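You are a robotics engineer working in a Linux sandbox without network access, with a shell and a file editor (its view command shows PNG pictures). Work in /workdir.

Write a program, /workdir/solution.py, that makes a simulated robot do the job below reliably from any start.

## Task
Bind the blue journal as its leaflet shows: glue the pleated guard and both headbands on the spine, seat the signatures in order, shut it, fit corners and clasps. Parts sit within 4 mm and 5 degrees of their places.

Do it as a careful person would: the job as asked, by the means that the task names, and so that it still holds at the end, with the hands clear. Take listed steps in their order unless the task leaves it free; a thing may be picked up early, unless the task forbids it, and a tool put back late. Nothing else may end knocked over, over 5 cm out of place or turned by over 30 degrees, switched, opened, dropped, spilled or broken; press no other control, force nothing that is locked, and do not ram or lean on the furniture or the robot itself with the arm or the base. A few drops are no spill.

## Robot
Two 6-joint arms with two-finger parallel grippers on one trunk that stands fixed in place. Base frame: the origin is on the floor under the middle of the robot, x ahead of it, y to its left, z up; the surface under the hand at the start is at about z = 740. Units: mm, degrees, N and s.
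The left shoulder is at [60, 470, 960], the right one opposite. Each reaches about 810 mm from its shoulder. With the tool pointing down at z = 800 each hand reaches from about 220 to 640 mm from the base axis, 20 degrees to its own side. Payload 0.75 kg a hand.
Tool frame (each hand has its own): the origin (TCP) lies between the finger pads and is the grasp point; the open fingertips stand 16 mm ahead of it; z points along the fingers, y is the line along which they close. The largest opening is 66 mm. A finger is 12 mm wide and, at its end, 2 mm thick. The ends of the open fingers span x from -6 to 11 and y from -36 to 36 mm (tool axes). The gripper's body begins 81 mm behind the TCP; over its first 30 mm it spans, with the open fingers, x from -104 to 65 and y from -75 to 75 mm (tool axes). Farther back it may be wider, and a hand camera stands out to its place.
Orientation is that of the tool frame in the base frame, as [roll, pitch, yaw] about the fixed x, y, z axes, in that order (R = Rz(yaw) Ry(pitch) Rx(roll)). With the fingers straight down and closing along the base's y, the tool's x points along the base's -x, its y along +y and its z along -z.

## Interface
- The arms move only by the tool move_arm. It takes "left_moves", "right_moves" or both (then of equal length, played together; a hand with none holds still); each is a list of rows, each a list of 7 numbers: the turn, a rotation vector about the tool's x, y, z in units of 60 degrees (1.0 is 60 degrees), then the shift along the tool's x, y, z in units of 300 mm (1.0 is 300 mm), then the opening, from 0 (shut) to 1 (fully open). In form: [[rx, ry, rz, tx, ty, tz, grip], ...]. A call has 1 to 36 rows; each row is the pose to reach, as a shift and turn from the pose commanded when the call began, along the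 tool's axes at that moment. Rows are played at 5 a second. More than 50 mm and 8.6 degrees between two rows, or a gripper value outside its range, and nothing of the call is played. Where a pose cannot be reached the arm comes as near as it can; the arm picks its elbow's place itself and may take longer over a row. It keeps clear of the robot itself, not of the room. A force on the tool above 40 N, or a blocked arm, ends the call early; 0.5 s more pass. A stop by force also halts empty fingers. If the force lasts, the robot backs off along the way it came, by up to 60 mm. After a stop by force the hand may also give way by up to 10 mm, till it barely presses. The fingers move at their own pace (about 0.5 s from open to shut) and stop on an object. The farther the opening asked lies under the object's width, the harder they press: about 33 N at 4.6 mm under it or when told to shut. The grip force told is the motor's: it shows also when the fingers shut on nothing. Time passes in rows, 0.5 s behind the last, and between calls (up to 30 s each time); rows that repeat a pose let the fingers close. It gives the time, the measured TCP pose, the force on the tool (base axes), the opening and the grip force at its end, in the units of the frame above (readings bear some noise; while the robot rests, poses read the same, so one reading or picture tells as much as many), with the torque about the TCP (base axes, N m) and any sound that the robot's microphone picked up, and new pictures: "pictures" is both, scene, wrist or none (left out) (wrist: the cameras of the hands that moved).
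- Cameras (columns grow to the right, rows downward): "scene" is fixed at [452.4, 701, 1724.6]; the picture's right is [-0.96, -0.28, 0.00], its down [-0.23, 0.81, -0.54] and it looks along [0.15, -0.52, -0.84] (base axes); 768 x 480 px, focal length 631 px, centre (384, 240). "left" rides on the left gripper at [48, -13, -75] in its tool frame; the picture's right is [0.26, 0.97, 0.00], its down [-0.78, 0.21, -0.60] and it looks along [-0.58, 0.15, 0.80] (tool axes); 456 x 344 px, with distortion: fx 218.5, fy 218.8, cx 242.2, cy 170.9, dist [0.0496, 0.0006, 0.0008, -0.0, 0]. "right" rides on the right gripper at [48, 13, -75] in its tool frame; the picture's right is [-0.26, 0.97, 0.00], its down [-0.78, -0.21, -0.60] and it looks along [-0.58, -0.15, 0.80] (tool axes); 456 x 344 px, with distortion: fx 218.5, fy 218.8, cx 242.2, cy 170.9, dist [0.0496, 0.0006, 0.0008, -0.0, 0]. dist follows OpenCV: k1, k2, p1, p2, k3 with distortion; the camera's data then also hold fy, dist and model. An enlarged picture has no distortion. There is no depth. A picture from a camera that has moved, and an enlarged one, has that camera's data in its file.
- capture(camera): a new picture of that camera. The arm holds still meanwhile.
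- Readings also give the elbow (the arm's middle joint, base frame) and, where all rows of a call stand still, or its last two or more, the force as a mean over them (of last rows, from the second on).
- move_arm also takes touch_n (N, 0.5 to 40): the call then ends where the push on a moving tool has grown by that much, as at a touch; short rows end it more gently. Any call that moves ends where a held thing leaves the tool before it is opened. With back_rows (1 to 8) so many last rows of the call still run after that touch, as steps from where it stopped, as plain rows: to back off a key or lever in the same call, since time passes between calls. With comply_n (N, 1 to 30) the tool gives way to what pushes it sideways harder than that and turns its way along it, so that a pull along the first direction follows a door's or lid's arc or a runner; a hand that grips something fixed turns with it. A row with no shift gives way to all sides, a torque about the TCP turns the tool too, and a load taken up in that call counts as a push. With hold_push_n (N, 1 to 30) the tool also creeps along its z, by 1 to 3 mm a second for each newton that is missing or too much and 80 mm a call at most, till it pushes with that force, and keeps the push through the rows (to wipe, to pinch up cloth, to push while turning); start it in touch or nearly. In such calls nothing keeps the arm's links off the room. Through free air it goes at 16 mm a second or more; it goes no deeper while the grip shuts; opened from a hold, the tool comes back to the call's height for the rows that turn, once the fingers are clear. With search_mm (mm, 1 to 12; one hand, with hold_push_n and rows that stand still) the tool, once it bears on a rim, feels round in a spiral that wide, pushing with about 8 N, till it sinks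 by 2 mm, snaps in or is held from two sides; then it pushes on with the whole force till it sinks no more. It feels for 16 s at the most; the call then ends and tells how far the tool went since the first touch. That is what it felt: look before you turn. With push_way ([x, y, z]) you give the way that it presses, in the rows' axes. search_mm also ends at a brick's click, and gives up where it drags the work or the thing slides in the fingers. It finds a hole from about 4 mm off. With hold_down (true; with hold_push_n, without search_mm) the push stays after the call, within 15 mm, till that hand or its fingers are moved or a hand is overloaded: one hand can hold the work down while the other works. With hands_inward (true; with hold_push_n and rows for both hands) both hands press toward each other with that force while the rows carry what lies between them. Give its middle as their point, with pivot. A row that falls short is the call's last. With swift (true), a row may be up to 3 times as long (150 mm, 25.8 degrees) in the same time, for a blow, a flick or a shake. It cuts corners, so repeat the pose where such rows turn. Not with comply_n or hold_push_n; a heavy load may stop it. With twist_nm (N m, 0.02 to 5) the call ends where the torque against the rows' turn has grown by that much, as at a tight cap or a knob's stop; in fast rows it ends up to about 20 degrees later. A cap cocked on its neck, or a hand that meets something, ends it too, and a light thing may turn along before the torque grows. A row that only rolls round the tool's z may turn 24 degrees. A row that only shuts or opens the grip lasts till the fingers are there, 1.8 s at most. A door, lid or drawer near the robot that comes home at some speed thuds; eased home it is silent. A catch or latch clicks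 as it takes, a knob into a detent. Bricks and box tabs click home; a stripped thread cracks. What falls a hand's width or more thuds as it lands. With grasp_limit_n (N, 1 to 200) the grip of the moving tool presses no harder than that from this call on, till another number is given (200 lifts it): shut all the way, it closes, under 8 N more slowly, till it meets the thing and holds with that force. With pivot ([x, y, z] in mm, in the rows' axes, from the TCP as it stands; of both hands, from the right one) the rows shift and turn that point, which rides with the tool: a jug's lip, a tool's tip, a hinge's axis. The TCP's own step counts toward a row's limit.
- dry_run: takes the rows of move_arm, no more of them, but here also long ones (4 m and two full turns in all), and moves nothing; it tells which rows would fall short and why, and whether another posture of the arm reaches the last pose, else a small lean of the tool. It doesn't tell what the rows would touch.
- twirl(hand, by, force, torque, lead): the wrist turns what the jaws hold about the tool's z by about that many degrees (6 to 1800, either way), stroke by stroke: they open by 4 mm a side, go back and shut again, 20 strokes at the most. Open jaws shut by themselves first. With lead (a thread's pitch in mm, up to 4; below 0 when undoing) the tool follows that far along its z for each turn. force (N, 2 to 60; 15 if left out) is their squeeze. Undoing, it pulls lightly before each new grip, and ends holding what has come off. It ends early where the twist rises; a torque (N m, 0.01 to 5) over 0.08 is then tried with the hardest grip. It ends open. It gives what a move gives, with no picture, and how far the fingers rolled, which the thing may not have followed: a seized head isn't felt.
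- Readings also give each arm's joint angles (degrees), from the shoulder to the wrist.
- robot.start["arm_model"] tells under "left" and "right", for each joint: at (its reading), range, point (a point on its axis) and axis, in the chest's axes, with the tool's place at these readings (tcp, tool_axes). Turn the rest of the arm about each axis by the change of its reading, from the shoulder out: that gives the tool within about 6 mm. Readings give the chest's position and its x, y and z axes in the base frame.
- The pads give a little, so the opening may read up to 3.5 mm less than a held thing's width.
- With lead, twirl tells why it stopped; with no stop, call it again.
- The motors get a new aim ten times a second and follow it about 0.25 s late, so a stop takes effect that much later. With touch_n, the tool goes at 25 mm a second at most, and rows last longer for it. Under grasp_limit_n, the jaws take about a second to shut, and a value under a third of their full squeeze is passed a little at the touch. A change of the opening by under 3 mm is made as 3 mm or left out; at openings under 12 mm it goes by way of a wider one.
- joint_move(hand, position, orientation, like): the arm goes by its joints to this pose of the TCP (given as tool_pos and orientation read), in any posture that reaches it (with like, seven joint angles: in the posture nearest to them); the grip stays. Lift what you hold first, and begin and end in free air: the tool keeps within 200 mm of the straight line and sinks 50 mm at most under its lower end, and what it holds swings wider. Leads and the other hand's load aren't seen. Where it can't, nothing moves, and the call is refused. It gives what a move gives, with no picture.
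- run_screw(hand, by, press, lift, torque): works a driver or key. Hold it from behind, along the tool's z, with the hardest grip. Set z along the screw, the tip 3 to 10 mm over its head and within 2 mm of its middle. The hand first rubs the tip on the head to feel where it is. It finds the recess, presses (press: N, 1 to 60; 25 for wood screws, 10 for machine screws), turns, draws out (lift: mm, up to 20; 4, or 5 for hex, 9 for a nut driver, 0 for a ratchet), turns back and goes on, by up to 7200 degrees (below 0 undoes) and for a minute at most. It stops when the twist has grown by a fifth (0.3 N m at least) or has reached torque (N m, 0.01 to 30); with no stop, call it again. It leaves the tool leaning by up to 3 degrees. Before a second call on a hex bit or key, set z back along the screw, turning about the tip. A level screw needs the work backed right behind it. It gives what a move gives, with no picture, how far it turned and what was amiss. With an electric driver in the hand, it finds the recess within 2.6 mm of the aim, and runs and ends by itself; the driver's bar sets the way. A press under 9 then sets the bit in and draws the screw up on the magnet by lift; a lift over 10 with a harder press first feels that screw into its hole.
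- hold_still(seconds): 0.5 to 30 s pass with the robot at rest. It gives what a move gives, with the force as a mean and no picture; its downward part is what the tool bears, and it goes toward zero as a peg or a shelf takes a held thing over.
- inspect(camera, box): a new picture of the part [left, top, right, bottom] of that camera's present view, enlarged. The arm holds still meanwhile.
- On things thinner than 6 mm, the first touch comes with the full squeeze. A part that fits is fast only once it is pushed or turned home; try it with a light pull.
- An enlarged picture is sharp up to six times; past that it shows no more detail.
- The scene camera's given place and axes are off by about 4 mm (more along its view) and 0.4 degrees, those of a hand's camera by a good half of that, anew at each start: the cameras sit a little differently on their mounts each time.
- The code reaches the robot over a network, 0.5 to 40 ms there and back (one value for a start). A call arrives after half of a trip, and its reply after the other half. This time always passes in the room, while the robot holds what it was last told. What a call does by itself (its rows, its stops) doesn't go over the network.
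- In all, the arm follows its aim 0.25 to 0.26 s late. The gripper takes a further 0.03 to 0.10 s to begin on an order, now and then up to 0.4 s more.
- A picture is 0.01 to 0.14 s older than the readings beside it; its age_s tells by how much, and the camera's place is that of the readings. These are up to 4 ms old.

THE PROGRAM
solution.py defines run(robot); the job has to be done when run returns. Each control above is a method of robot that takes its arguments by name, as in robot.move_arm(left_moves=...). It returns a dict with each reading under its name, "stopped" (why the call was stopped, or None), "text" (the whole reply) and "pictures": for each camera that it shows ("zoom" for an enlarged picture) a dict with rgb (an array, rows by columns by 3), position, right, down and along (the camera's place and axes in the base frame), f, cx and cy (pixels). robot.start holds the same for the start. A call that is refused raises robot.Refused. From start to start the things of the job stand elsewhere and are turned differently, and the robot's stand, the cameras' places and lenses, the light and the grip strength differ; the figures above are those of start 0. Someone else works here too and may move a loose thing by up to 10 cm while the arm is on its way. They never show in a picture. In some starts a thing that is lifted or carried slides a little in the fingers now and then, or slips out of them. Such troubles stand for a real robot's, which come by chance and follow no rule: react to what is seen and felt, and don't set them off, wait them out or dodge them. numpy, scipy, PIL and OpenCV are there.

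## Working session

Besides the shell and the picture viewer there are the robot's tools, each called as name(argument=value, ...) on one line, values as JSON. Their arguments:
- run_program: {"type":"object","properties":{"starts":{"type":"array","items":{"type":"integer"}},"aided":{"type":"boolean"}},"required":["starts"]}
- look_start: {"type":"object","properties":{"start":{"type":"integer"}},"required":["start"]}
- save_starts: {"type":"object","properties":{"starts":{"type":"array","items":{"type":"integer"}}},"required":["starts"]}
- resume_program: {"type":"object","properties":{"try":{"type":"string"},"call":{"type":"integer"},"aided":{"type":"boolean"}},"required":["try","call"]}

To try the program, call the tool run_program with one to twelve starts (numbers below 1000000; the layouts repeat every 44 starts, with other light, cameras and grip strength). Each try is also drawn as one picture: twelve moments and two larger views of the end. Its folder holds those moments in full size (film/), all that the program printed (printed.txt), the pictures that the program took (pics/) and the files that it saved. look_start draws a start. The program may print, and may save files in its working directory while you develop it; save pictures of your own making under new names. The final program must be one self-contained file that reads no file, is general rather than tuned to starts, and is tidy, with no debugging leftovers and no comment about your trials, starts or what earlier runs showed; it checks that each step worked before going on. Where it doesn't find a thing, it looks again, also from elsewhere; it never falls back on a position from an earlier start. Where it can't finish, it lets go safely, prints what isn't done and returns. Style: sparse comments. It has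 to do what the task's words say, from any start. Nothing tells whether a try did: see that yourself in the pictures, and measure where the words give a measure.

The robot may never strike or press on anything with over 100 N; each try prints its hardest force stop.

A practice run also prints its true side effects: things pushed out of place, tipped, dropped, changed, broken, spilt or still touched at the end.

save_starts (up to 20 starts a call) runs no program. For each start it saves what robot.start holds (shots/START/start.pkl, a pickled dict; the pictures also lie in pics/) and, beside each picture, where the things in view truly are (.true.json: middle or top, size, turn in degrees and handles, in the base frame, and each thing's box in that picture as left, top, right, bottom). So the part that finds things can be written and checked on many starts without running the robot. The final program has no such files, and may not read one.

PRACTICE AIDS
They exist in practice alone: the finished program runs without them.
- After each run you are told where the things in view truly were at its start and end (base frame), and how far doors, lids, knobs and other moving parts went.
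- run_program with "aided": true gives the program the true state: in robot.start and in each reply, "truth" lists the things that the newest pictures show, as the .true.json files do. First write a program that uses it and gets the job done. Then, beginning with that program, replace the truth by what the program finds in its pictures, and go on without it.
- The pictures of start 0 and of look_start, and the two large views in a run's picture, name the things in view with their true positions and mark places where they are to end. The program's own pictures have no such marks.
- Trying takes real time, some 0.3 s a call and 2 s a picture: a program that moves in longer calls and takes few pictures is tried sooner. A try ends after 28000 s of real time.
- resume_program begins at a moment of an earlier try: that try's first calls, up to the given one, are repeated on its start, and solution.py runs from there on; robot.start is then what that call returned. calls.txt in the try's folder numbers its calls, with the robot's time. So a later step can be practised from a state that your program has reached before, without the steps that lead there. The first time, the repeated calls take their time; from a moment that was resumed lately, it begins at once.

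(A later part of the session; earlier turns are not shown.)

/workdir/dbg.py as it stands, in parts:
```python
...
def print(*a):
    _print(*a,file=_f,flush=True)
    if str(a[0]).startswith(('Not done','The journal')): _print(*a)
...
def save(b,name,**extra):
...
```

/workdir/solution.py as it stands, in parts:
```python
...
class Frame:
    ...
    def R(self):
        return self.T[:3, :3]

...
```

View /workdir/v/far3.png

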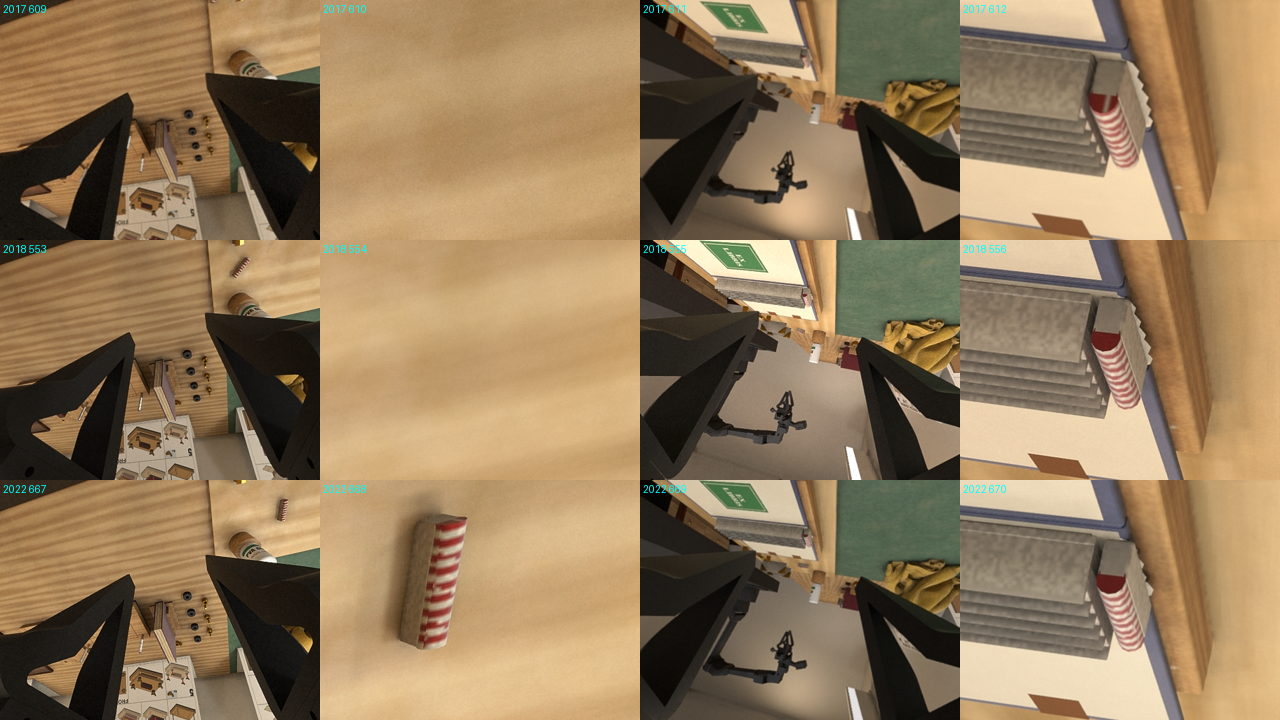

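run_program(starts=[2025,2026,2028,2033,2036,2037,2038,2039,2040,2041,2042,2043])

```text
start 2025: the program ran to its end; ended at 1556 s after 1301 calls; force stops 0; side effects: none; picture: runs/085_start2025/film.png
truly, at the start (base frame, mm): pleated guard middle [527.0, -120.0, 757.0], turned -88.0 degrees; striped headband middle [472.0, -336.0, 753.0], turned 83.0 degrees; striped headband middle [511.0, -335.0, 753.0], turned -99.0 degrees; red tabbed signature middle [492.0, 339.0, 800.0], turned -90.0 degrees; yellow tabbed signature middle [492.0, 263.0, 800.0], turned -90.0 degrees; green tabbed signature middle [492.0, 415.0, 800.0], turned -90.0 degrees; blue tabbed signature middle [492.0, 301.0, 800.0], turned -90.0 degrees; purple tabbed signature middle [492.0, 377.0, 800.0], turned -90.0 degrees; brass corner middle [441.0, -220.0, 776.0], turned -90.0 degrees; brass corner middle [373.0, -220.0, 776.0], turned 90.0 degrees; brass corner middle [441.0, -280.0, 776.0], turned -90.0 degrees; brass corner middle [373.0, -280.0, 776.0], turned 90.0 degrees; brass clasp middle [407.0, -135.0, 760.0], turned -86.0 degrees; brass clasp middle [357.0, -135.0, 760.0], turned -95.0 degrees; case back board middle [502.0, -14.0, 772.0], turned to -0.0 degrees (shut 90.0, open 0.0); blue journal case middle [502.0, 65.0, 772.0], turned -90.0 degrees
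truly, at the end (base frame, mm): pleated guard middle [503.0, 61.0, 783.0], turned -89.0 degrees; striped headband middle [422.0, 59.0, 782.0], turned -88.0 degrees; red tabbed signature middle [502.0, 78.0, 829.0], turned -89.0 degrees; yellow tabbed signature middle [502.0, 70.0, 829.0], turned -89.0 degrees; green tabbed signature middle [502.0, 61.0, 829.0], turned -89.0 degrees; blue tabbed signature middle [503.0, 53.0, 829.0], turned -89.0 degrees; purple tabbed signature middle [504.0, 46.0, 829.0], turned -89.0 degrees; brass corner middle [427.0, 83.0, 874.0], turned 92.0 degrees; brass corner middle [577.0, 88.0, 874.0], turned -88.0 degrees; brass corner middle [578.0, 39.0, 874.0], turned -89.0 degrees; brass corner middle [427.0, 34.0, 874.0], turned 92.0 degrees; brass clasp middle [534.0, 62.0, 879.0], turned 92.0 degrees; brass clasp middle [471.0, 61.0, 879.0], turned 91.0 degrees; case front board middle [502.0, 86.0, 830.0], turned to 90.5 degrees (shut 90.0, open 0.0); black collar middle [595.0, -515.0, 746.0], turned -90.0 degrees; case back board middle [503.0, 36.0, 830.0], turned to 90.2 degrees (shut 90.0, open 0.0)
truly, parts that move: case back board turns from 90 (shut) to 0 (open) degrees: -0 at the start, -0 to 90.7 on the way, 90.2 at the end; case front board turns from 90 (shut) to 0 (open) degrees: -0 at the start, -0 to 90.9 on the way, 90.5 at the end
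The journal is bound.

start 2026: the program ran to its end; ended at 1514 s after 1301 calls; force stops 0; side effects: none; picture: runs/085_start2026/film.png
truly, at the start (base frame, mm): pleated guard middle [336.0, -61.0, 757.0], turned -177.0 degrees; striped headband middle [630.0, -282.0, 754.0], turned 166.0 degrees; striped headband middle [510.0, -234.0, 756.0], turned 59.0 degrees; red tabbed signature middle [492.0, 289.0, 800.0], turned -90.0 degrees; yellow tabbed signature middle [492.0, 213.0, 800.0], turned -90.0 degrees; green tabbed signature middle [492.0, 365.0, 800.0], turned -90.0 degrees; blue tabbed signature middle [492.0, 251.0, 800.0], turned -90.0 degrees; purple tabbed signature middle [492.0, 327.0, 800.0], turned -90.0 degrees; brass corner middle [441.0, -270.0, 776.0], turned -90.0 degrees; brass corner middle [373.0, -270.0, 776.0], turned 90.0 degrees; brass corner middle [441.0, -330.0, 776.0], turned -90.0 degrees; brass corner middle [373.0, -330.0, 776.0], turned 90.0 degrees; brass clasp middle [407.0, -185.0, 760.0], turned -86.0 degrees; brass clasp middle [357.0, -185.0, 760.0], turned -95.0 degrees; case back board middle [502.0, -64.0, 772.0], turned to -0.0 degrees (shut 90.0, open 0.0); blue journal case middle [502.0, 15.0, 772.0], turned -90.0 degrees
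truly, at the end (base frame, mm): pleated guard middle [499.0, 14.0, 783.0], turned -89.0 degrees; striped headband middle [417.0, 11.0, 782.0], turned 92.0 degrees; red tabbed signature middle [498.0, 28.0, 829.0], turned -89.0 degrees; yellow tabbed signature middle [499.0, 21.0, 829.0], turned -89.0 degrees; green tabbed signature middle [499.0, 15.0, 829.0], turned -89.0 degrees; blue tabbed signature middle [499.0, 9.0, 829.0], turned -89.0 degrees; purple tabbed signature middle [499.0, -1.0, 829.0], turned -89.0 degrees; brass corner middle [423.0, 37.0, 874.0], turned 91.0 degrees; brass corner middle [574.0, 40.0, 874.0], turned -89.0 degrees; brass corner middle [575.0, -8.0, 874.0], turned -89.0 degrees; brass corner middle [424.0, -12.0, 874.0], turned 92.0 degrees; brass clasp middle [531.0, 14.0, 879.0], turned 92.0 degrees; brass clasp middle [467.0, 14.0, 879.0], turned 91.0 degrees; nozzle glue bottle middle [567.0, -321.0, 813.0], turned -90.0 degrees; case front board middle [499.0, 38.0, 830.0], turned to 90.3 degrees (shut 90.0, open 0.0); case back board middle [500.0, -11.0, 830.0], turned to 90.5 degrees (shut 90.0, open 0.0)
truly, parts that move: case back board turns from 90 (shut) to 0 (open) degrees: -0 at the start, -0 to 90.5 on the way, 90.5 at the end; case front board turns from 90 (shut) to 0 (open) degrees: -0 at the start, -0 to 91.2 on the way, 90.3 at the end
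Trouble: the right arm fell short on its way
The journal is bound.

start 2028: the program ran to its end; ended at 1541 s after 1348 calls; force stops 0; side effects: none; picture: runs/085_start2028/film.png
truly, at the start (base frame, mm): pleated guard middle [527.0, -70.0, 757.0], turned -88.0 degrees; striped headband middle [499.0, -185.0, 756.0], turned 135.0 degrees; striped headband middle [534.0, -141.0, 756.0], turned -148.0 degrees; red tabbed signature middle [492.0, 389.0, 800.0], turned -90.0 degrees; yellow tabbed signature middle [492.0, 313.0, 800.0], turned -90.0 degrees; green tabbed signature middle [492.0, 465.0, 800.0], turned -90.0 degrees; blue tabbed signature middle [492.0, 351.0, 800.0], turned -90.0 degrees; purple tabbed signature middle [492.0, 427.0, 800.0], turned -90.0 degrees; brass corner middle [441.0, -170.0, 776.0], turned -90.0 degrees; brass corner middle [373.0, -170.0, 776.0], turned 90.0 degrees; brass corner middle [441.0, -230.0, 776.0], turned -90.0 degrees; brass corner middle [373.0, -230.0, 776.0], turned 90.0 degrees; brass clasp middle [407.0, -85.0, 760.0], turned -86.0 degrees; brass clasp middle [345.0, -103.0, 756.0], turned -27.0 degrees; case front board middle [502.0, 194.0, 772.0], turned to -0.0 degrees (shut 90.0, open 0.0); case back board middle [502.0, 36.0, 772.0], turned to -0.0 degrees (shut 90.0, open 0.0)
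truly, at the end (base frame, mm): striped headband middle [423.0, 109.0, 783.0], turned -89.0 degrees; red tabbed signature middle [502.0, 126.0, 829.0], turned -89.0 degrees; yellow tabbed signature middle [503.0, 120.0, 829.0], turned -89.0 degrees; green tabbed signature middle [503.0, 113.0, 829.0], turned -89.0 degrees; blue tabbed signature middle [503.0, 106.0, 829.0], turned -89.0 degrees; purple tabbed signature middle [503.0, 99.0, 829.0], turned -89.0 degrees; brass corner middle [427.0, 137.0, 874.0], turned 91.0 degrees; brass corner middle [579.0, 138.0, 874.0], turned -89.0 degrees; brass corner middle [428.0, 86.0, 874.0], turned 91.0 degrees; brass corner middle [579.0, 88.0, 874.0], turned -89.0 degrees; brass clasp middle [535.0, 113.0, 879.0], turned 91.0 degrees; brass clasp middle [471.0, 112.0, 879.0], turned -89.0 degrees; nozzle glue bottle middle [570.0, -224.0, 813.0], turned -90.0 degrees; case front board middle [503.0, 137.0, 830.0], turned to 89.7 degrees (shut 90.0, open 0.0); case back board middle [504.0, 87.0, 830.0], turned to 90.5 degrees (shut 90.0, open 0.0); blue journal case middle [504.0, 111.0, 772.0], turned -89.0 degrees
truly, parts that move: case front board turns from 90 (shut) to 0 (open) degrees: -0 at the start, -0 to 90.7 on the way, 89.7 at the end; case back board turns from 90 (shut) to 0 (open) degrees: -0 at the start, -0 to 91.4 on the way, 90.5 at the end
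The journal is bound.

start 2033: the program ran to its end; ended at 1621 s after 1389 calls; force stops 0; side effects: none; picture: runs/085_start2033/film.png
truly, at the start (base frame, mm): pleated guard middle [477.0, -70.0, 757.0], turned -88.0 degrees; striped headband middle [594.0, -148.0, 744.0], turned -126.0 degrees; striped headband middle [459.0, -204.0, 756.0], turned 90.0 degrees; red tabbed signature middle [442.0, 389.0, 800.0], turned -90.0 degrees; yellow tabbed signature middle [442.0, 313.0, 800.0], turned -90.0 degrees; green tabbed signature middle [442.0, 465.0, 800.0], turned -90.0 degrees; blue tabbed signature middle [442.0, 351.0, 800.0], turned -90.0 degrees; purple tabbed signature middle [442.0, 427.0, 800.0], turned -90.0 degrees; brass corner middle [391.0, -170.0, 776.0], turned -90.0 degrees; brass corner middle [323.0, -170.0, 776.0], turned 90.0 degrees; brass corner middle [391.0, -230.0, 776.0], turned -90.0 degrees; brass corner middle [323.0, -230.0, 776.0], turned 90.0 degrees; brass clasp middle [357.0, -85.0, 760.0], turned -86.0 degrees; brass clasp middle [307.0, -85.0, 760.0], turned -95.0 degrees; case back board middle [452.0, 36.0, 772.0], turned to -0.0 degrees (shut 90.0, open 0.0); nozzle glue bottle middle [517.0, -220.0, 813.0], turned -90.0 degrees
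truly, at the end (base frame, mm): pleated guard middle [452.0, 115.0, 783.0], turned -89.0 degrees; striped headband middle [372.0, 113.0, 782.0], turned 91.0 degrees; red tabbed signature middle [452.0, 129.0, 829.0], turned -89.0 degrees; yellow tabbed signature middle [451.0, 122.0, 829.0], turned -89.0 degrees; green tabbed signature middle [451.0, 115.0, 829.0], turned -89.0 degrees; blue tabbed signature middle [452.0, 107.0, 829.0], turned -89.0 degrees; purple tabbed signature middle [453.0, 98.0, 829.0], turned -89.0 degrees; brass corner middle [377.0, 138.0, 874.0], turned 90.0 degrees; brass corner middle [528.0, 141.0, 874.0], turned -89.0 degrees; brass corner middle [527.0, 91.0, 874.0], turned -89.0 degrees; brass corner middle [376.0, 89.0, 874.0], turned 92.0 degrees; brass clasp middle [420.0, 114.0, 879.0], turned 91.0 degrees; brass clasp middle [484.0, 115.0, 879.0], turned 91.0 degrees; nozzle glue bottle middle [519.0, -221.0, 813.0], turned -90.0 degrees; case front board middle [452.0, 139.0, 830.0], turned to 89.6 degrees (shut 90.0, open 0.0); case back board middle [453.0, 90.0, 830.0], turned to 90.6 degrees (shut 90.0, open 0.0)
truly, parts that move: case back board turns from 90 (shut) to 0 (open) degrees: -0 at the start, -0 to 90.6 on the way, 90.6 at the end; case front board turns from 90 (shut) to 0 (open) degrees: -0 at the start, -0 to 91.3 on the way, 89.6 at the end
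Trouble: the blue signature slipped from the fingers
The journal is bound.

start 2036: the program ran to its end; ended at 1531 s after 1326 calls; force stops 0; side effects: none; picture: runs/085_start2036/film.png
truly, at the start (base frame, mm): pleated guard middle [477.0, -120.0, 757.0], turned -88.0 degrees; striped headband middle [488.0, -192.0, 756.0], turned -76.0 degrees; striped headband middle [453.0, -306.0, 756.0], turned -116.0 degrees; red tabbed signature middle [442.0, 339.0, 800.0], turned -90.0 degrees; yellow tabbed signature middle [442.0, 263.0, 800.0], turned -90.0 degrees; green tabbed signature middle [442.0, 415.0, 800.0], turned -90.0 degrees; blue tabbed signature middle [442.0, 301.0, 800.0], turned -90.0 degrees; purple tabbed signature middle [442.0, 377.0, 800.0], turned -90.0 degrees; brass corner middle [391.0, -220.0, 776.0], turned -90.0 degrees; brass corner middle [323.0, -220.0, 776.0], turned 90.0 degrees; brass corner middle [391.0, -280.0, 776.0], turned -90.0 degrees; brass corner middle [323.0, -280.0, 776.0], turned 90.0 degrees; brass clasp middle [357.0, -135.0, 760.0], turned -86.0 degrees; brass clasp middle [307.0, -135.0, 760.0], turned -95.0 degrees; case back board middle [452.0, -14.0, 772.0], turned to -0.0 degrees (shut 90.0, open 0.0); blue journal case middle [452.0, 65.0, 772.0], turned -90.0 degrees
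truly, at the end (base frame, mm): pleated guard middle [456.0, 66.0, 784.0], turned -89.0 degrees; striped headband middle [535.0, 69.0, 782.0], turned 91.0 degrees; red tabbed signature middle [456.0, 81.0, 830.0], turned -89.0 degrees; yellow tabbed signature middle [455.0, 73.0, 830.0], turned -89.0 degrees; green tabbed signature middle [456.0, 66.0, 830.0], turned -89.0 degrees; blue tabbed signature middle [455.0, 59.0, 830.0], turned -89.0 degrees; purple tabbed signature middle [455.0, 52.0, 830.0], turned -89.0 degrees; brass corner middle [380.0, 90.0, 874.0], turned 91.0 degrees; brass corner middle [530.0, 93.0, 874.0], turned -89.0 degrees; brass corner middle [531.0, 44.0, 874.0], turned -89.0 degrees; brass corner middle [379.0, 41.0, 874.0], turned 91.0 degrees; brass clasp middle [425.0, 67.0, 879.0], turned 91.0 degrees; brass clasp middle [488.0, 67.0, 879.0], turned 91.0 degrees; nozzle glue bottle middle [520.0, -269.0, 813.0], turned -90.0 degrees; case front board middle [455.0, 92.0, 830.0], turned to 90.3 degrees (shut 90.0, open 0.0); case back board middle [456.0, 43.0, 830.0], turned to 90.5 degrees (shut 90.0, open 0.0)
truly, parts that move: case back board turns from 90 (shut) to 0 (open) degrees: -0 at the start, -0 to 90.6 on the way, 90.5 at the end; case front board turns from 90 (shut) to 0 (open) degrees: -0 at the start, -0 to 90.8 on the way, 90.3 at the end
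Trouble: the yellow signature slipped from the fingers
The journal is bound.

start 2037: the program ran to its end; ended at 1434 s after 1232 calls; force stops 0; side effects: none; picture: runs/085_start2037/film.png
truly, at the start (base frame, mm): pleated guard middle [477.0, -70.0, 757.0], turned -88.0 degrees; striped headband middle [440.0, -205.0, 756.0], turned -107.0 degrees; striped headband middle [369.0, -134.0, 756.0], turned -173.0 degrees; red tabbed signature middle [442.0, 389.0, 800.0], turned -90.0 degrees; yellow tabbed signature middle [442.0, 313.0, 800.0], turned -90.0 degrees; green tabbed signature middle [442.0, 465.0, 800.0], turned -90.0 degrees; blue tabbed signature middle [442.0, 351.0, 800.0], turned -90.0 degrees; purple tabbed signature middle [442.0, 427.0, 800.0], turned -90.0 degrees; brass corner middle [391.0, -170.0, 776.0], turned -90.0 degrees; brass corner middle [323.0, -170.0, 776.0], turned 90.0 degrees; brass corner middle [391.0, -230.0, 776.0], turned -90.0 degrees; brass corner middle [323.0, -230.0, 776.0], turned 90.0 degrees; brass clasp middle [357.0, -85.0, 760.0], turned -86.0 degrees; brass clasp middle [307.0, -85.0, 760.0], turned -95.0 degrees; case back board middle [452.0, 36.0, 772.0], turned to -0.0 degrees (shut 90.0, open 0.0); nozzle glue bottle middle [517.0, -220.0, 813.0], turned -90.0 degrees
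truly, at the end (base frame, mm): pleated guard middle [454.0, 112.0, 783.0], turned -89.0 degrees; striped headband middle [374.0, 112.0, 782.0], turned -89.0 degrees; striped headband middle [535.0, 115.0, 782.0], turned -89.0 degrees; red tabbed signature middle [453.0, 127.0, 829.0], turned -89.0 degrees; yellow tabbed signature middle [454.0, 119.0, 829.0], turned -89.0 degrees; green tabbed signature middle [453.0, 112.0, 829.0], turned -89.0 degrees; blue tabbed signature middle [454.0, 105.0, 829.0], turned -89.0 degrees; purple tabbed signature middle [454.0, 98.0, 829.0], turned -89.0 degrees; brass corner middle [378.0, 136.0, 874.0], turned 91.0 degrees; brass corner middle [528.0, 140.0, 874.0], turned -89.0 degrees; brass corner middle [528.0, 90.0, 874.0], turned -89.0 degrees; brass corner middle [378.0, 88.0, 874.0], turned 92.0 degrees; brass clasp middle [421.0, 114.0, 879.0], turned 91.0 degrees; brass clasp middle [485.0, 114.0, 879.0], turned 91.0 degrees; nozzle glue bottle middle [519.0, -223.0, 813.0], turned -90.0 degrees; case front board middle [453.0, 138.0, 830.0], turned to 89.9 degrees (shut 90.0, open 0.0)
truly, parts that move: case back board turns from 90 (shut) to 0 (open) degrees: -0 at the start, -0 to 90.9 on the way, 90.6 at the end; case front board turns from 90 (shut) to 0 (open) degrees: -0 at the start, -0 to 91 on the way, 89.9 at the end
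The journal is bound.

start 2038: the program ran to its end; ended at 1426 s after 1250 calls; force stops 0; side effects: none; picture: runs/085_start2038/film.png
truly, at the start (base frame, mm): pleated guard middle [477.0, -70.0, 757.0], turned -88.0 degrees; striped headband middle [332.0, -253.0, 756.0], turned -174.0 degrees; striped headband middle [419.0, -295.0, 744.0], turned -33.0 degrees; red tabbed signature middle [442.0, 389.0, 800.0], turned -90.0 degrees; yellow tabbed signature middle [442.0, 313.0, 800.0], turned -90.0 degrees; green tabbed signature middle [442.0, 465.0, 800.0], turned -90.0 degrees; blue tabbed signature middle [442.0, 351.0, 800.0], turned -90.0 degrees; purple tabbed signature middle [442.0, 427.0, 800.0], turned -90.0 degrees; brass corner middle [391.0, -170.0, 776.0], turned -90.0 degrees; brass corner middle [323.0, -170.0, 776.0], turned 90.0 degrees; brass corner middle [391.0, -230.0, 776.0], turned -90.0 degrees; brass corner middle [323.0, -230.0, 776.0], turned 90.0 degrees; brass clasp middle [357.0, -85.0, 760.0], turned -86.0 degrees; brass clasp middle [307.0, -85.0, 760.0], turned -95.0 degrees; case front board middle [452.0, 194.0, 772.0], turned to -0.0 degrees (shut 90.0, open 0.0); case back board middle [452.0, 36.0, 772.0], turned to -0.0 degrees (shut 90.0, open 0.0)
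truly, at the end (base frame, mm): pleated guard middle [454.0, 116.0, 783.0], turned -90.0 degrees; red tabbed signature middle [454.0, 133.0, 829.0], turned -90.0 degrees; yellow tabbed signature middle [453.0, 123.0, 829.0], turned -90.0 degrees; green tabbed signature middle [453.0, 116.0, 829.0], turned -90.0 degrees; blue tabbed signature middle [453.0, 109.0, 829.0], turned -90.0 degrees; purple tabbed signature middle [454.0, 101.0, 829.0], turned -90.0 degrees; brass corner middle [379.0, 142.0, 874.0], turned 91.0 degrees; brass corner middle [529.0, 143.0, 874.0], turned -90.0 degrees; brass corner middle [379.0, 93.0, 874.0], turned 90.0 degrees; brass corner middle [529.0, 93.0, 874.0], turned -90.0 degrees; brass clasp middle [486.0, 119.0, 879.0], turned 90.0 degrees; brass clasp middle [422.0, 119.0, 879.0], turned 90.0 degrees; nozzle glue bottle middle [518.0, -218.0, 813.0], turned -90.0 degrees; case front board middle [454.0, 143.0, 830.0], turned to 89.5 degrees (shut 90.0, open 0.0); case back board middle [454.0, 93.0, 830.0], turned to 90.6 degrees (shut 90.0, open 0.0); blue journal case middle [454.0, 117.0, 772.0], turned -90.0 degrees
truly, parts that move: case front board turns from 90 (shut) to 0 (open) degrees: -0 at the start, -0 to 90.1 on the way, 89.5 at the end; case back board turns from 90 (shut) to 0 (open) degrees: -0 at the start, -0 to 91.3 on the way, 90.6 at the end
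The journal is bound.

start 2039: the program ran to its end; ended at 1775 s after 1464 calls; force stops 0; side effects: none; picture: runs/085_start2039/film.png
truly, at the start (base frame, mm): pleated guard middle [613.0, -60.0, 757.0], turned 87.0 degrees; striped headband middle [580.0, -156.0, 756.0], turned -108.0 degrees; striped headband middle [543.0, -271.0, 756.0], turned -112.0 degrees; red tabbed signature middle [492.0, 389.0, 800.0], turned -90.0 degrees; yellow tabbed signature middle [492.0, 313.0, 800.0], turned -90.0 degrees; green tabbed signature middle [492.0, 465.0, 800.0], turned -90.0 degrees; blue tabbed signature middle [492.0, 351.0, 800.0], turned -90.0 degrees; purple tabbed signature middle [492.0, 427.0, 800.0], turned -90.0 degrees; brass corner middle [441.0, -170.0, 776.0], turned -90.0 degrees; brass corner middle [373.0, -170.0, 776.0], turned 90.0 degrees; brass corner middle [441.0, -230.0, 776.0], turned -90.0 degrees; brass corner middle [373.0, -230.0, 776.0], turned 90.0 degrees; brass clasp middle [407.0, -85.0, 760.0], turned -86.0 degrees; brass clasp middle [458.0, -96.0, 760.0], turned 118.0 degrees; case back board middle [502.0, 36.0, 772.0], turned to -0.0 degrees (shut 90.0, open 0.0); blue journal case middle [502.0, 115.0, 772.0], turned -90.0 degrees
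truly, at the end (base frame, mm): red tabbed signature middle [504.0, 130.0, 829.0], turned -90.0 degrees; yellow tabbed signature middle [504.0, 120.0, 829.0], turned -90.0 degrees; green tabbed signature middle [504.0, 113.0, 829.0], turned -90.0 degrees; blue tabbed signature middle [505.0, 105.0, 829.0], turned -90.0 degrees; purple tabbed signature middle [504.0, 98.0, 829.0], turned -90.0 degrees; brass corner middle [427.0, 138.0, 874.0], turned 91.0 degrees; brass corner middle [579.0, 138.0, 874.0], turned -90.0 degrees; brass corner middle [579.0, 89.0, 874.0], turned -89.0 degrees; brass corner middle [428.0, 88.0, 874.0], turned 91.0 degrees; brass clasp middle [471.0, 114.0, 879.0], turned 90.0 degrees; brass clasp middle [535.0, 115.0, 879.0], turned -90.0 degrees; nozzle glue bottle middle [569.0, -221.0, 813.0], turned -94.0 degrees; case front board middle [503.0, 138.0, 830.0], turned to 89.9 degrees (shut 90.0, open 0.0); case back board middle [503.0, 89.0, 830.0], turned to 90.3 degrees (shut 90.0, open 0.0); blue journal case middle [503.0, 113.0, 772.0], turned -90.0 degrees; binding board middle [484.0, 113.0, 767.0], turned -90.0 degrees
truly, parts that move: case back board turns from 90 (shut) to 0 (open) degrees: -0 at the start, -0 to 91.7 on the way, 90.3 at the end; case front board turns from 90 (shut) to 0 (open) degrees: -0 at the start, -0 to 90.3 on the way, 89.9 at the end
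Trouble: the red signature slipped from the fingers
The journal is bound.

start 2040: the program ran to its end; ended at 1725 s after 1430 calls; force stops 0; side effects: none; picture: runs/085_start2040/film.png
truly, at the start (base frame, mm): pleated guard middle [577.0, -70.0, 757.0], turned -88.0 degrees; striped headband middle [687.0, -156.0, 752.0], turned -19.0 degrees; striped headband middle [688.0, -204.0, 752.0], turned -31.0 degrees; red tabbed signature middle [542.0, 389.0, 800.0], turned -90.0 degrees; yellow tabbed signature middle [542.0, 313.0, 800.0], turned -90.0 degrees; green tabbed signature middle [542.0, 465.0, 800.0], turned -90.0 degrees; blue tabbed signature middle [542.0, 351.0, 800.0], turned -90.0 degrees; purple tabbed signature middle [542.0, 427.0, 800.0], turned -90.0 degrees; brass corner middle [491.0, -170.0, 776.0], turned -90.0 degrees; brass corner middle [423.0, -170.0, 776.0], turned 90.0 degrees; brass corner middle [491.0, -230.0, 776.0], turned -90.0 degrees; brass corner middle [423.0, -230.0, 776.0], turned 90.0 degrees; brass clasp middle [457.0, -85.0, 760.0], turned -86.0 degrees; brass clasp middle [407.0, -85.0, 760.0], turned -95.0 degrees; case front board middle [552.0, 194.0, 772.0], turned to -0.0 degrees (shut 90.0, open 0.0); blue journal case middle [552.0, 115.0, 772.0], turned -90.0 degrees
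truly, at the end (base frame, mm): pleated guard middle [553.0, 120.0, 783.0], turned -89.0 degrees; striped headband middle [472.0, 120.0, 782.0], turned -90.0 degrees; red tabbed signature middle [552.0, 136.0, 829.0], turned -89.0 degrees; yellow tabbed signature middle [553.0, 129.0, 829.0], turned -89.0 degrees; green tabbed signature middle [553.0, 120.0, 829.0], turned -89.0 degrees; blue tabbed signature middle [553.0, 113.0, 829.0], turned -89.0 degrees; purple tabbed signature middle [554.0, 104.0, 829.0], turned -89.0 degrees; brass corner middle [477.0, 144.0, 874.0], turned 91.0 degrees; brass corner middle [628.0, 147.0, 874.0], turned -89.0 degrees; brass corner middle [477.0, 94.0, 874.0], turned 91.0 degrees; brass corner middle [628.0, 97.0, 874.0], turned -89.0 degrees; brass clasp middle [520.0, 121.0, 879.0], turned 91.0 degrees; brass clasp middle [584.0, 122.0, 879.0], turned 91.0 degrees; case front board middle [552.0, 145.0, 830.0], turned to 89.9 degrees (shut 90.0, open 0.0); case back board middle [553.0, 96.0, 830.0], turned to 90.4 degrees (shut 90.0, open 0.0); blue journal case middle [552.0, 120.0, 772.0], turned -89.0 degrees
truly, parts that move: case front board turns from 90 (shut) to 0 (open) degrees: -0 at the start, -0 to 90.7 on the way, 89.9 at the end; case back board turns from 90 (shut) to 0 (open) degrees: -0 at the start, -0 to 90.5 on the way, 90.4 at the end
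The journal is bound.

start 2041: the program ran to its end; ended at 1553 s after 1325 calls; force stops 0; side effects: none; picture: runs/085_start2041/film.png
truly, at the start (base frame, mm): pleated guard middle [362.0, -33.0, 757.0], turned 166.0 degrees; striped headband middle [344.0, -301.0, 756.0], turned -160.0 degrees; striped headband middle [627.0, -236.0, 755.0], turned 180.0 degrees; red tabbed signature middle [492.0, 289.0, 800.0], turned -90.0 degrees; yellow tabbed signature middle [492.0, 213.0, 800.0], turned -90.0 degrees; green tabbed signature middle [492.0, 365.0, 800.0], turned -90.0 degrees; blue tabbed signature middle [492.0, 251.0, 800.0], turned -90.0 degrees; purple tabbed signature middle [492.0, 327.0, 800.0], turned -90.0 degrees; brass corner middle [442.0, -270.0, 776.0], turned -90.0 degrees; brass corner middle [373.0, -270.0, 776.0], turned 90.0 degrees; brass corner middle [442.0, -330.0, 776.0], turned -90.0 degrees; brass corner middle [373.0, -330.0, 776.0], turned 90.0 degrees; brass clasp middle [530.0, -178.0, 760.0], turned 165.0 degrees; brass clasp middle [357.0, -185.0, 760.0], turned -95.0 degrees; case back board middle [502.0, -64.0, 772.0], turned to -0.0 degrees (shut 90.0, open 0.0); blue journal case middle [502.0, 15.0, 772.0], turned -90.0 degrees
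truly, at the end (base frame, mm): pleated guard middle [502.0, 13.0, 783.0], turned -89.0 degrees; striped headband middle [422.0, 12.0, 782.0], turned -89.0 degrees; red tabbed signature middle [502.0, 27.0, 829.0], turned -89.0 degrees; yellow tabbed signature middle [501.0, 20.0, 829.0], turned -89.0 degrees; green tabbed signature middle [502.0, 13.0, 829.0], turned -89.0 degrees; blue tabbed signature middle [503.0, 5.0, 829.0], turned -89.0 degrees; purple tabbed signature middle [503.0, -2.0, 829.0], turned -89.0 degrees; brass corner middle [577.0, 40.0, 874.0], turned -89.0 degrees; brass corner middle [426.0, 37.0, 874.0], turned 92.0 degrees; brass corner middle [428.0, -13.0, 874.0], turned 91.0 degrees; brass corner middle [577.0, -9.0, 874.0], turned -88.0 degrees; brass clasp middle [470.0, 13.0, 879.0], turned -89.0 degrees; brass clasp middle [534.0, 15.0, 879.0], turned 92.0 degrees; case front board middle [502.0, 38.0, 830.0], turned to 90.2 degrees (shut 90.0, open 0.0); nozzle glue bottle middle [568.0, -320.0, 813.0], turned -90.0 degrees; case back board middle [503.0, -11.0, 830.0], turned to 90.3 degrees (shut 90.0, open 0.0)
truly, parts that move: case back board turns from 90 (shut) to 0 (open) degrees: -0 at the start, -0 to 90.3 on the way, 90.3 at the end; case front board turns from 90 (shut) to 0 (open) degrees: -0 at the start, -0 to 90.9 on the way, 90.2 at the end
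The journal is bound.

start 2042: the program ran to its end; ended at 1622 s after 1389 calls; force stops 0; side effects: none; picture: runs/085_start2042/film.png
truly, at the start (base frame, mm): pleated guard middle [577.0, -70.0, 757.0], turned -88.0 degrees; striped headband middle [690.0, -163.0, 752.0], turned 176.0 degrees; striped headband middle [591.0, -291.0, 744.0], turned 152.0 degrees; red tabbed signature middle [542.0, 389.0, 800.0], turned -90.0 degrees; yellow tabbed signature middle [542.0, 313.0, 800.0], turned -90.0 degrees; green tabbed signature middle [542.0, 465.0, 800.0], turned -90.0 degrees; blue tabbed signature middle [542.0, 351.0, 800.0], turned -90.0 degrees; purple tabbed signature middle [542.0, 427.0, 800.0], turned -90.0 degrees; brass corner middle [492.0, -170.0, 776.0], turned -90.0 degrees; brass corner middle [423.0, -170.0, 776.0], turned 90.0 degrees; brass corner middle [492.0, -230.0, 776.0], turned -90.0 degrees; brass corner middle [423.0, -230.0, 776.0], turned 90.0 degrees; brass clasp middle [457.0, -85.0, 760.0], turned -86.0 degrees; brass clasp middle [407.0, -85.0, 760.0], turned -95.0 degrees; case front board middle [552.0, 194.0, 772.0], turned to -0.0 degrees (shut 90.0, open 0.0); blue journal case middle [552.0, 115.0, 772.0], turned -90.0 degrees
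truly, at the end (base frame, mm): pleated guard middle [553.0, 123.0, 783.0], turned -90.0 degrees; striped headband middle [473.0, 124.0, 782.0], turned -90.0 degrees; red tabbed signature middle [553.0, 137.0, 829.0], turned -90.0 degrees; yellow tabbed signature middle [553.0, 130.0, 829.0], turned -90.0 degrees; green tabbed signature middle [553.0, 123.0, 829.0], turned -90.0 degrees; blue tabbed signature middle [552.0, 115.0, 829.0], turned -90.0 degrees; purple tabbed signature middle [552.0, 108.0, 829.0], turned -90.0 degrees; brass corner middle [478.0, 149.0, 874.0], turned 91.0 degrees; brass corner middle [628.0, 149.0, 874.0], turned -90.0 degrees; brass corner middle [628.0, 99.0, 874.0], turned -90.0 degrees; brass corner middle [478.0, 100.0, 874.0], turned 90.0 degrees; brass clasp middle [521.0, 125.0, 879.0], turned 90.0 degrees; brass clasp middle [584.0, 125.0, 879.0], turned 90.0 degrees; case front board middle [553.0, 149.0, 830.0], turned to 89.4 degrees (shut 90.0, open 0.0); case back board middle [553.0, 99.0, 830.0], turned to 91.0 degrees (shut 90.0, open 0.0); blue journal case middle [553.0, 123.0, 772.0], turned -90.0 degrees
truly, parts that move: case front board turns from 90 (shut) to 0 (open) degrees: -0 at the start, -0 to 90.5 on the way, 89.4 at the end; case back board turns from 90 (shut) to 0 (open) degrees: -0 at the start, -0 to 91.7 on the way, 91 at the end
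The journal is bound.

start 2043: the program ran to its end; ended at 1476 s after 1244 calls; force stops 0; side effects: none; picture: runs/085_start2043/film.png
truly, at the start (base frame, mm): pleated guard middle [477.0, -70.0, 757.0], turned -88.0 degrees; striped headband middle [453.0, -289.0, 744.0], turned -166.0 degrees; striped headband middle [506.0, -148.0, 756.0], turned 163.0 degrees; red tabbed signature middle [442.0, 389.0, 800.0], turned -90.0 degrees; yellow tabbed signature middle [442.0, 313.0, 800.0], turned -90.0 degrees; green tabbed signature middle [442.0, 465.0, 800.0], turned -90.0 degrees; blue tabbed signature middle [442.0, 351.0, 800.0], turned -90.0 degrees; purple tabbed signature middle [442.0, 427.0, 800.0], turned -90.0 degrees; brass corner middle [392.0, -170.0, 776.0], turned -90.0 degrees; brass corner middle [323.0, -170.0, 776.0], turned 90.0 degrees; brass corner middle [392.0, -230.0, 776.0], turned -90.0 degrees; brass corner middle [323.0, -230.0, 776.0], turned 90.0 degrees; brass clasp middle [357.0, -85.0, 760.0], turned -86.0 degrees; brass clasp middle [307.0, -85.0, 760.0], turned -95.0 degrees; case back board middle [452.0, 36.0, 772.0], turned to -0.0 degrees (shut 90.0, open 0.0); case front board middle [452.0, 194.0, 772.0], turned to -0.0 degrees (shut 90.0, open 0.0)
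truly, at the end (base frame, mm): pleated guard middle [452.0, 119.0, 783.0], turned -89.0 degrees; striped headband middle [370.0, 117.0, 782.0], turned -89.0 degrees; red tabbed signature middle [451.0, 135.0, 829.0], turned -89.0 degrees; yellow tabbed signature middle [451.0, 126.0, 829.0], turned -89.0 degrees; green tabbed signature middle [452.0, 119.0, 829.0], turned -89.0 degrees; blue tabbed signature middle [451.0, 111.0, 829.0], turned -89.0 degrees; purple tabbed signature middle [452.0, 104.0, 829.0], turned -89.0 degrees; brass corner middle [376.0, 142.0, 874.0], turned 91.0 degrees; brass corner middle [527.0, 145.0, 874.0], turned -89.0 degrees; brass corner middle [528.0, 97.0, 874.0], turned -90.0 degrees; brass corner middle [376.0, 94.0, 874.0], turned 91.0 degrees; brass clasp middle [484.0, 121.0, 879.0], turned 91.0 degrees; brass clasp middle [420.0, 120.0, 879.0], turned 91.0 degrees; case front board middle [452.0, 144.0, 830.0], turned to 90.1 degrees (shut 90.0, open 0.0); case back board middle [453.0, 95.0, 830.0], turned to 90.7 degrees (shut 90.0, open 0.0); blue journal case middle [453.0, 119.0, 772.0], turned -89.0 degrees
truly, parts that move: case back board turns from 90 (shut) to 0 (open) degrees: -0 at the start, -0 to 90.8 on the way, 90.7 at the end; case front board turns from 90 (shut) to 0 (open) degrees: -0 at the start, -0 to 90.5 on the way, 90.1 at the end
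The journal is bound.
```

```bash
cd /workdir && cat > chk085.py <<'EOF'
import numpy as np
D={
2025:dict(o=(502.5,61),yaw=-88.5,g=(503,61),h=[(422,59)],s=[(502,78),(502,70),(502,61),(503,53),(504,46)],c=[(427,83),(577,88),(578,39),(427,34)],k=[(534,62),(471,61)]),
2026:dict(o=(499.5,13.5),yaw=-88.7,g=(499,14),h=[(417,11)],s=[(498,28),(499,21),(499,15),(499,9),(499,-1)],c=[(423,37),(574,40),(575,-8),(424,-12)],k=[(531,14),(467,14)]),
2028:dict(o=(504,111),yaw=-89,g=None,h=[(423,109)],s=[(502,126),(503,120),(503,113),(503,106),(503,99)],c=[(427,137),(579,138),(428,86),(579,88)],k=[(535,113),(471,112)]),
2033:dict(o=(452.5,114.5),yaw=-89,g=(452,115),h=[(372,113)],s=[(452,129),(451,122),(451,115),(452,107),(453,98)],c=[(377,138),(528,141),(527,91),(376,89)],k=[(420,114),(484,115)]),
2036:dict(o=(455.5,67.5),yaw=-89,g=(456,66),h=[(535,69)],s=[(456,81),(455,73),(456,66),(455,59),(455,52)],c=[(380,90),(530,93),(531,44),(379,41)],k=[(425,67),(488,67)]),
2037:dict(o=(453.4,113.3),yaw=-89,g=(454,112),h=[(374,112),(535,115)],s=[(453,127),(454,119),(453,112),(454,105),(454,98)],c=[(378,136),(528,140),(528,90),(378,88)],k=[(421,114),(485,114)]),
2038:dict(o=(454,117),yaw=-90,g=(454,116),h=[],s=[(454,133),(453,123),(453,116),(453,109),(454,101)],c=[(379,142),(529,143),(379,93),(529,93)],k=[(486,119),(422,119)]),
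2039:dict(o=(503,113),yaw=-90,g=None,h=[],s=[(504,130),(504,120),(504,113),(505,105),(504,98)],c=[(427,138),(579,138),(579,89),(428,88)],k=[(471,114),(535,115)]),
2040:dict(o=(552,120),yaw=-89,g=(553,120),h=[(472,120)],s=[(552,136),(553,129),(553,120),(553,113),(554,104)],c=[(477,144),(628,147),(477,94),(628,97)],k=[(520,121),(584,122)]),
2041:dict(o=(502.5,13.5),yaw=-88.7,g=(502,13),h=[(422,12)],s=[(502,27),(501,20),(502,13),(503,5),(503,-2)],c=[(577,40),(426,37),(428,-13),(577,-9)],k=[(470,13),(534,15)]),
2042:dict(o=(553,123),yaw=-90,g=(553,123),h=[(473,124)],s=[(553,137),(553,130),(553,123),(552,115),(552,108)],c=[(478,149),(628,149),(628,99),(478,100)],k=[(521,125),(584,125)]),
2043:dict(o=(453,119),yaw=-89,g=(452,119),h=[(370,117)],s=[(451,135),(451,126),(452,119),(451,111),(452,104)],c=[(376,142),(527,145),(528,97),(376,94)],k=[(484,121),(420,120)]),
}
for n,d in D.items():
    o=np.array(d['o']); a=np.radians(d['yaw']+90); R=np.array([[np.cos(a),np.sin(a)],[-np.sin(a),np.cos(a)]])
    L=lambda p:R@(np.array(p)-o)
    e=lambda ps,t:max([np.linalg.norm(np.abs(L(p))-t) for p in ps],default=np.nan)
    print(n,'guard %.1f'%(np.linalg.norm(L(d['g'])) if d['g'] else np.nan),'band %.1f'%e(d['h'],(79.7,0)),
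      'sig %.1f'%max(np.linalg.norm(L(p)-(0,y)) for p,y in zip(d['s'],(14.4,7.2,0,-7.2,-14.4))),'corner %.1f'%e(d['c'],(75.5,25)),'clasp %.1f'%e(d['k'],(32,0)))
EOF
python3 chk085.py
cat > bands085.py <<'EOF'
import glob,os,numpy as np
from PIL import Image,ImageDraw
num=lambda f:int(os.path.basename(f).split('_')[0])
def red(f):
    a=np.asarray(Image.open(f).convert('RGB').resize((160,120))).astype(float)
    m=(a[...,0]>1.9*a[...,1])&(a[...,0]>1.7*a[...,2])&(a[...,0]>50)
    return (m[:,1:]!=m[:,:-1]).sum(1).max()
M=Image.new('RGB',(6*216,4*163));n=0
for d in sorted(glob.glob('runs/085_start*')):
    fs=sorted(glob.glob(d+'/pics/*.png'),key=num);G=[]
    for f in fs:
        if G and num(f)==num(G[-1][-1])+1: G[-1].append(f)
        else: G.append([f])
    sel=[G[k] for k in range(3,len(G)-1) if 400<num(G[k][0])<950 and len(G[k])==4 and len(G[k-1])==4 and len(G[k+1])<4 and max(red(G[j][1]) for j in (k,k-1,k-2,k-3) if len(G[j])>1)>=8][:2]
    print(d[-4:],[num(g[0]) for g in sel],end='; ')
    for c,g in enumerate(sel):
        im=Image.open(g[3]).convert('RGB').resize((216,163));ImageDraw.Draw(im).text((3,3),d[-4:]+' '+str(num(g[3])),fill=(0,0,255));M.paste(im,((n%3*2+c)*216,n//3*163))
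    n+=1
M.save('v/bands085.png')
EOF
python3 bands085.py; echo; cat runs/08[45]_start*/printed.txt | sort | uniq -c; cmp solution.py runs/085_start2043/solution.py && echo "solution.py is the file that was run"
```

```text
2025 guard 0.5 band 0.8 sig 2.6 corner 1.2 clasp 1.0
2026 guard 0.7 band 2.9 sig 2.8 corner 1.9 clasp 1.3
2028 guard nan band 1.4 sig 2.7 corner 2.6 clasp 1.9
2033 guard 0.7 band 0.8 sig 2.1 corner 1.7 clasp 0.5
2036 guard 1.6 band 0.2 sig 1.7 corner 1.5 clasp 1.5
2037 guard 1.4 band 1.9 sig 1.7 corner 1.4 clasp 1.3
2038 guard 1.0 band nan sig 1.6 corner 1.1 clasp 2.0
2039 guard nan band nan sig 2.8 corner 1.1 clasp 2.0
2040 guard 1.0 band 1.4 sig 2.4 corner 1.2 clasp 1.6
2041 guard 0.7 band 0.9 sig 1.5 corner 1.7 clasp 0.9
2042 guard 0.0 band 1.0 sig 1.3 corner 2.1 clasp 2.2
2043 guard 1.0 band 3.4 sig 2.4 corner 2.3 clasp 1.9
2025 [554, 603]; 2026 [511, 573]; 2028 [537, 588]; 2033 [596, 678]; 2036 [533, 590]; 2037 [488, 576]; 2038 [519, 572]; 2039 [518, 604]; 2040 [591, 638]; 2041 [569, 625]; 2042 [541, 589]; 2043 [511, 563]; 
     24 The journal is bound.
      1 Trouble: something has been moved
      1 Trouble: the blue signature slipped from the fingers
      3 Trouble: the corner did not go on
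      1 Trouble: the fingers missed the pleated guard
      1 Trouble: the green signature slipped from the fingers
      1 Trouble: the purple signature slipped from the fingers
      1 Trouble: the red signature slipped from the fingers
      1 Trouble: the right arm fell short on its way
      2 Trouble: the yellow signature does not sit right
      2 Trouble: the yellow signature slipped from the fingers
solution.py is the file that was run
```

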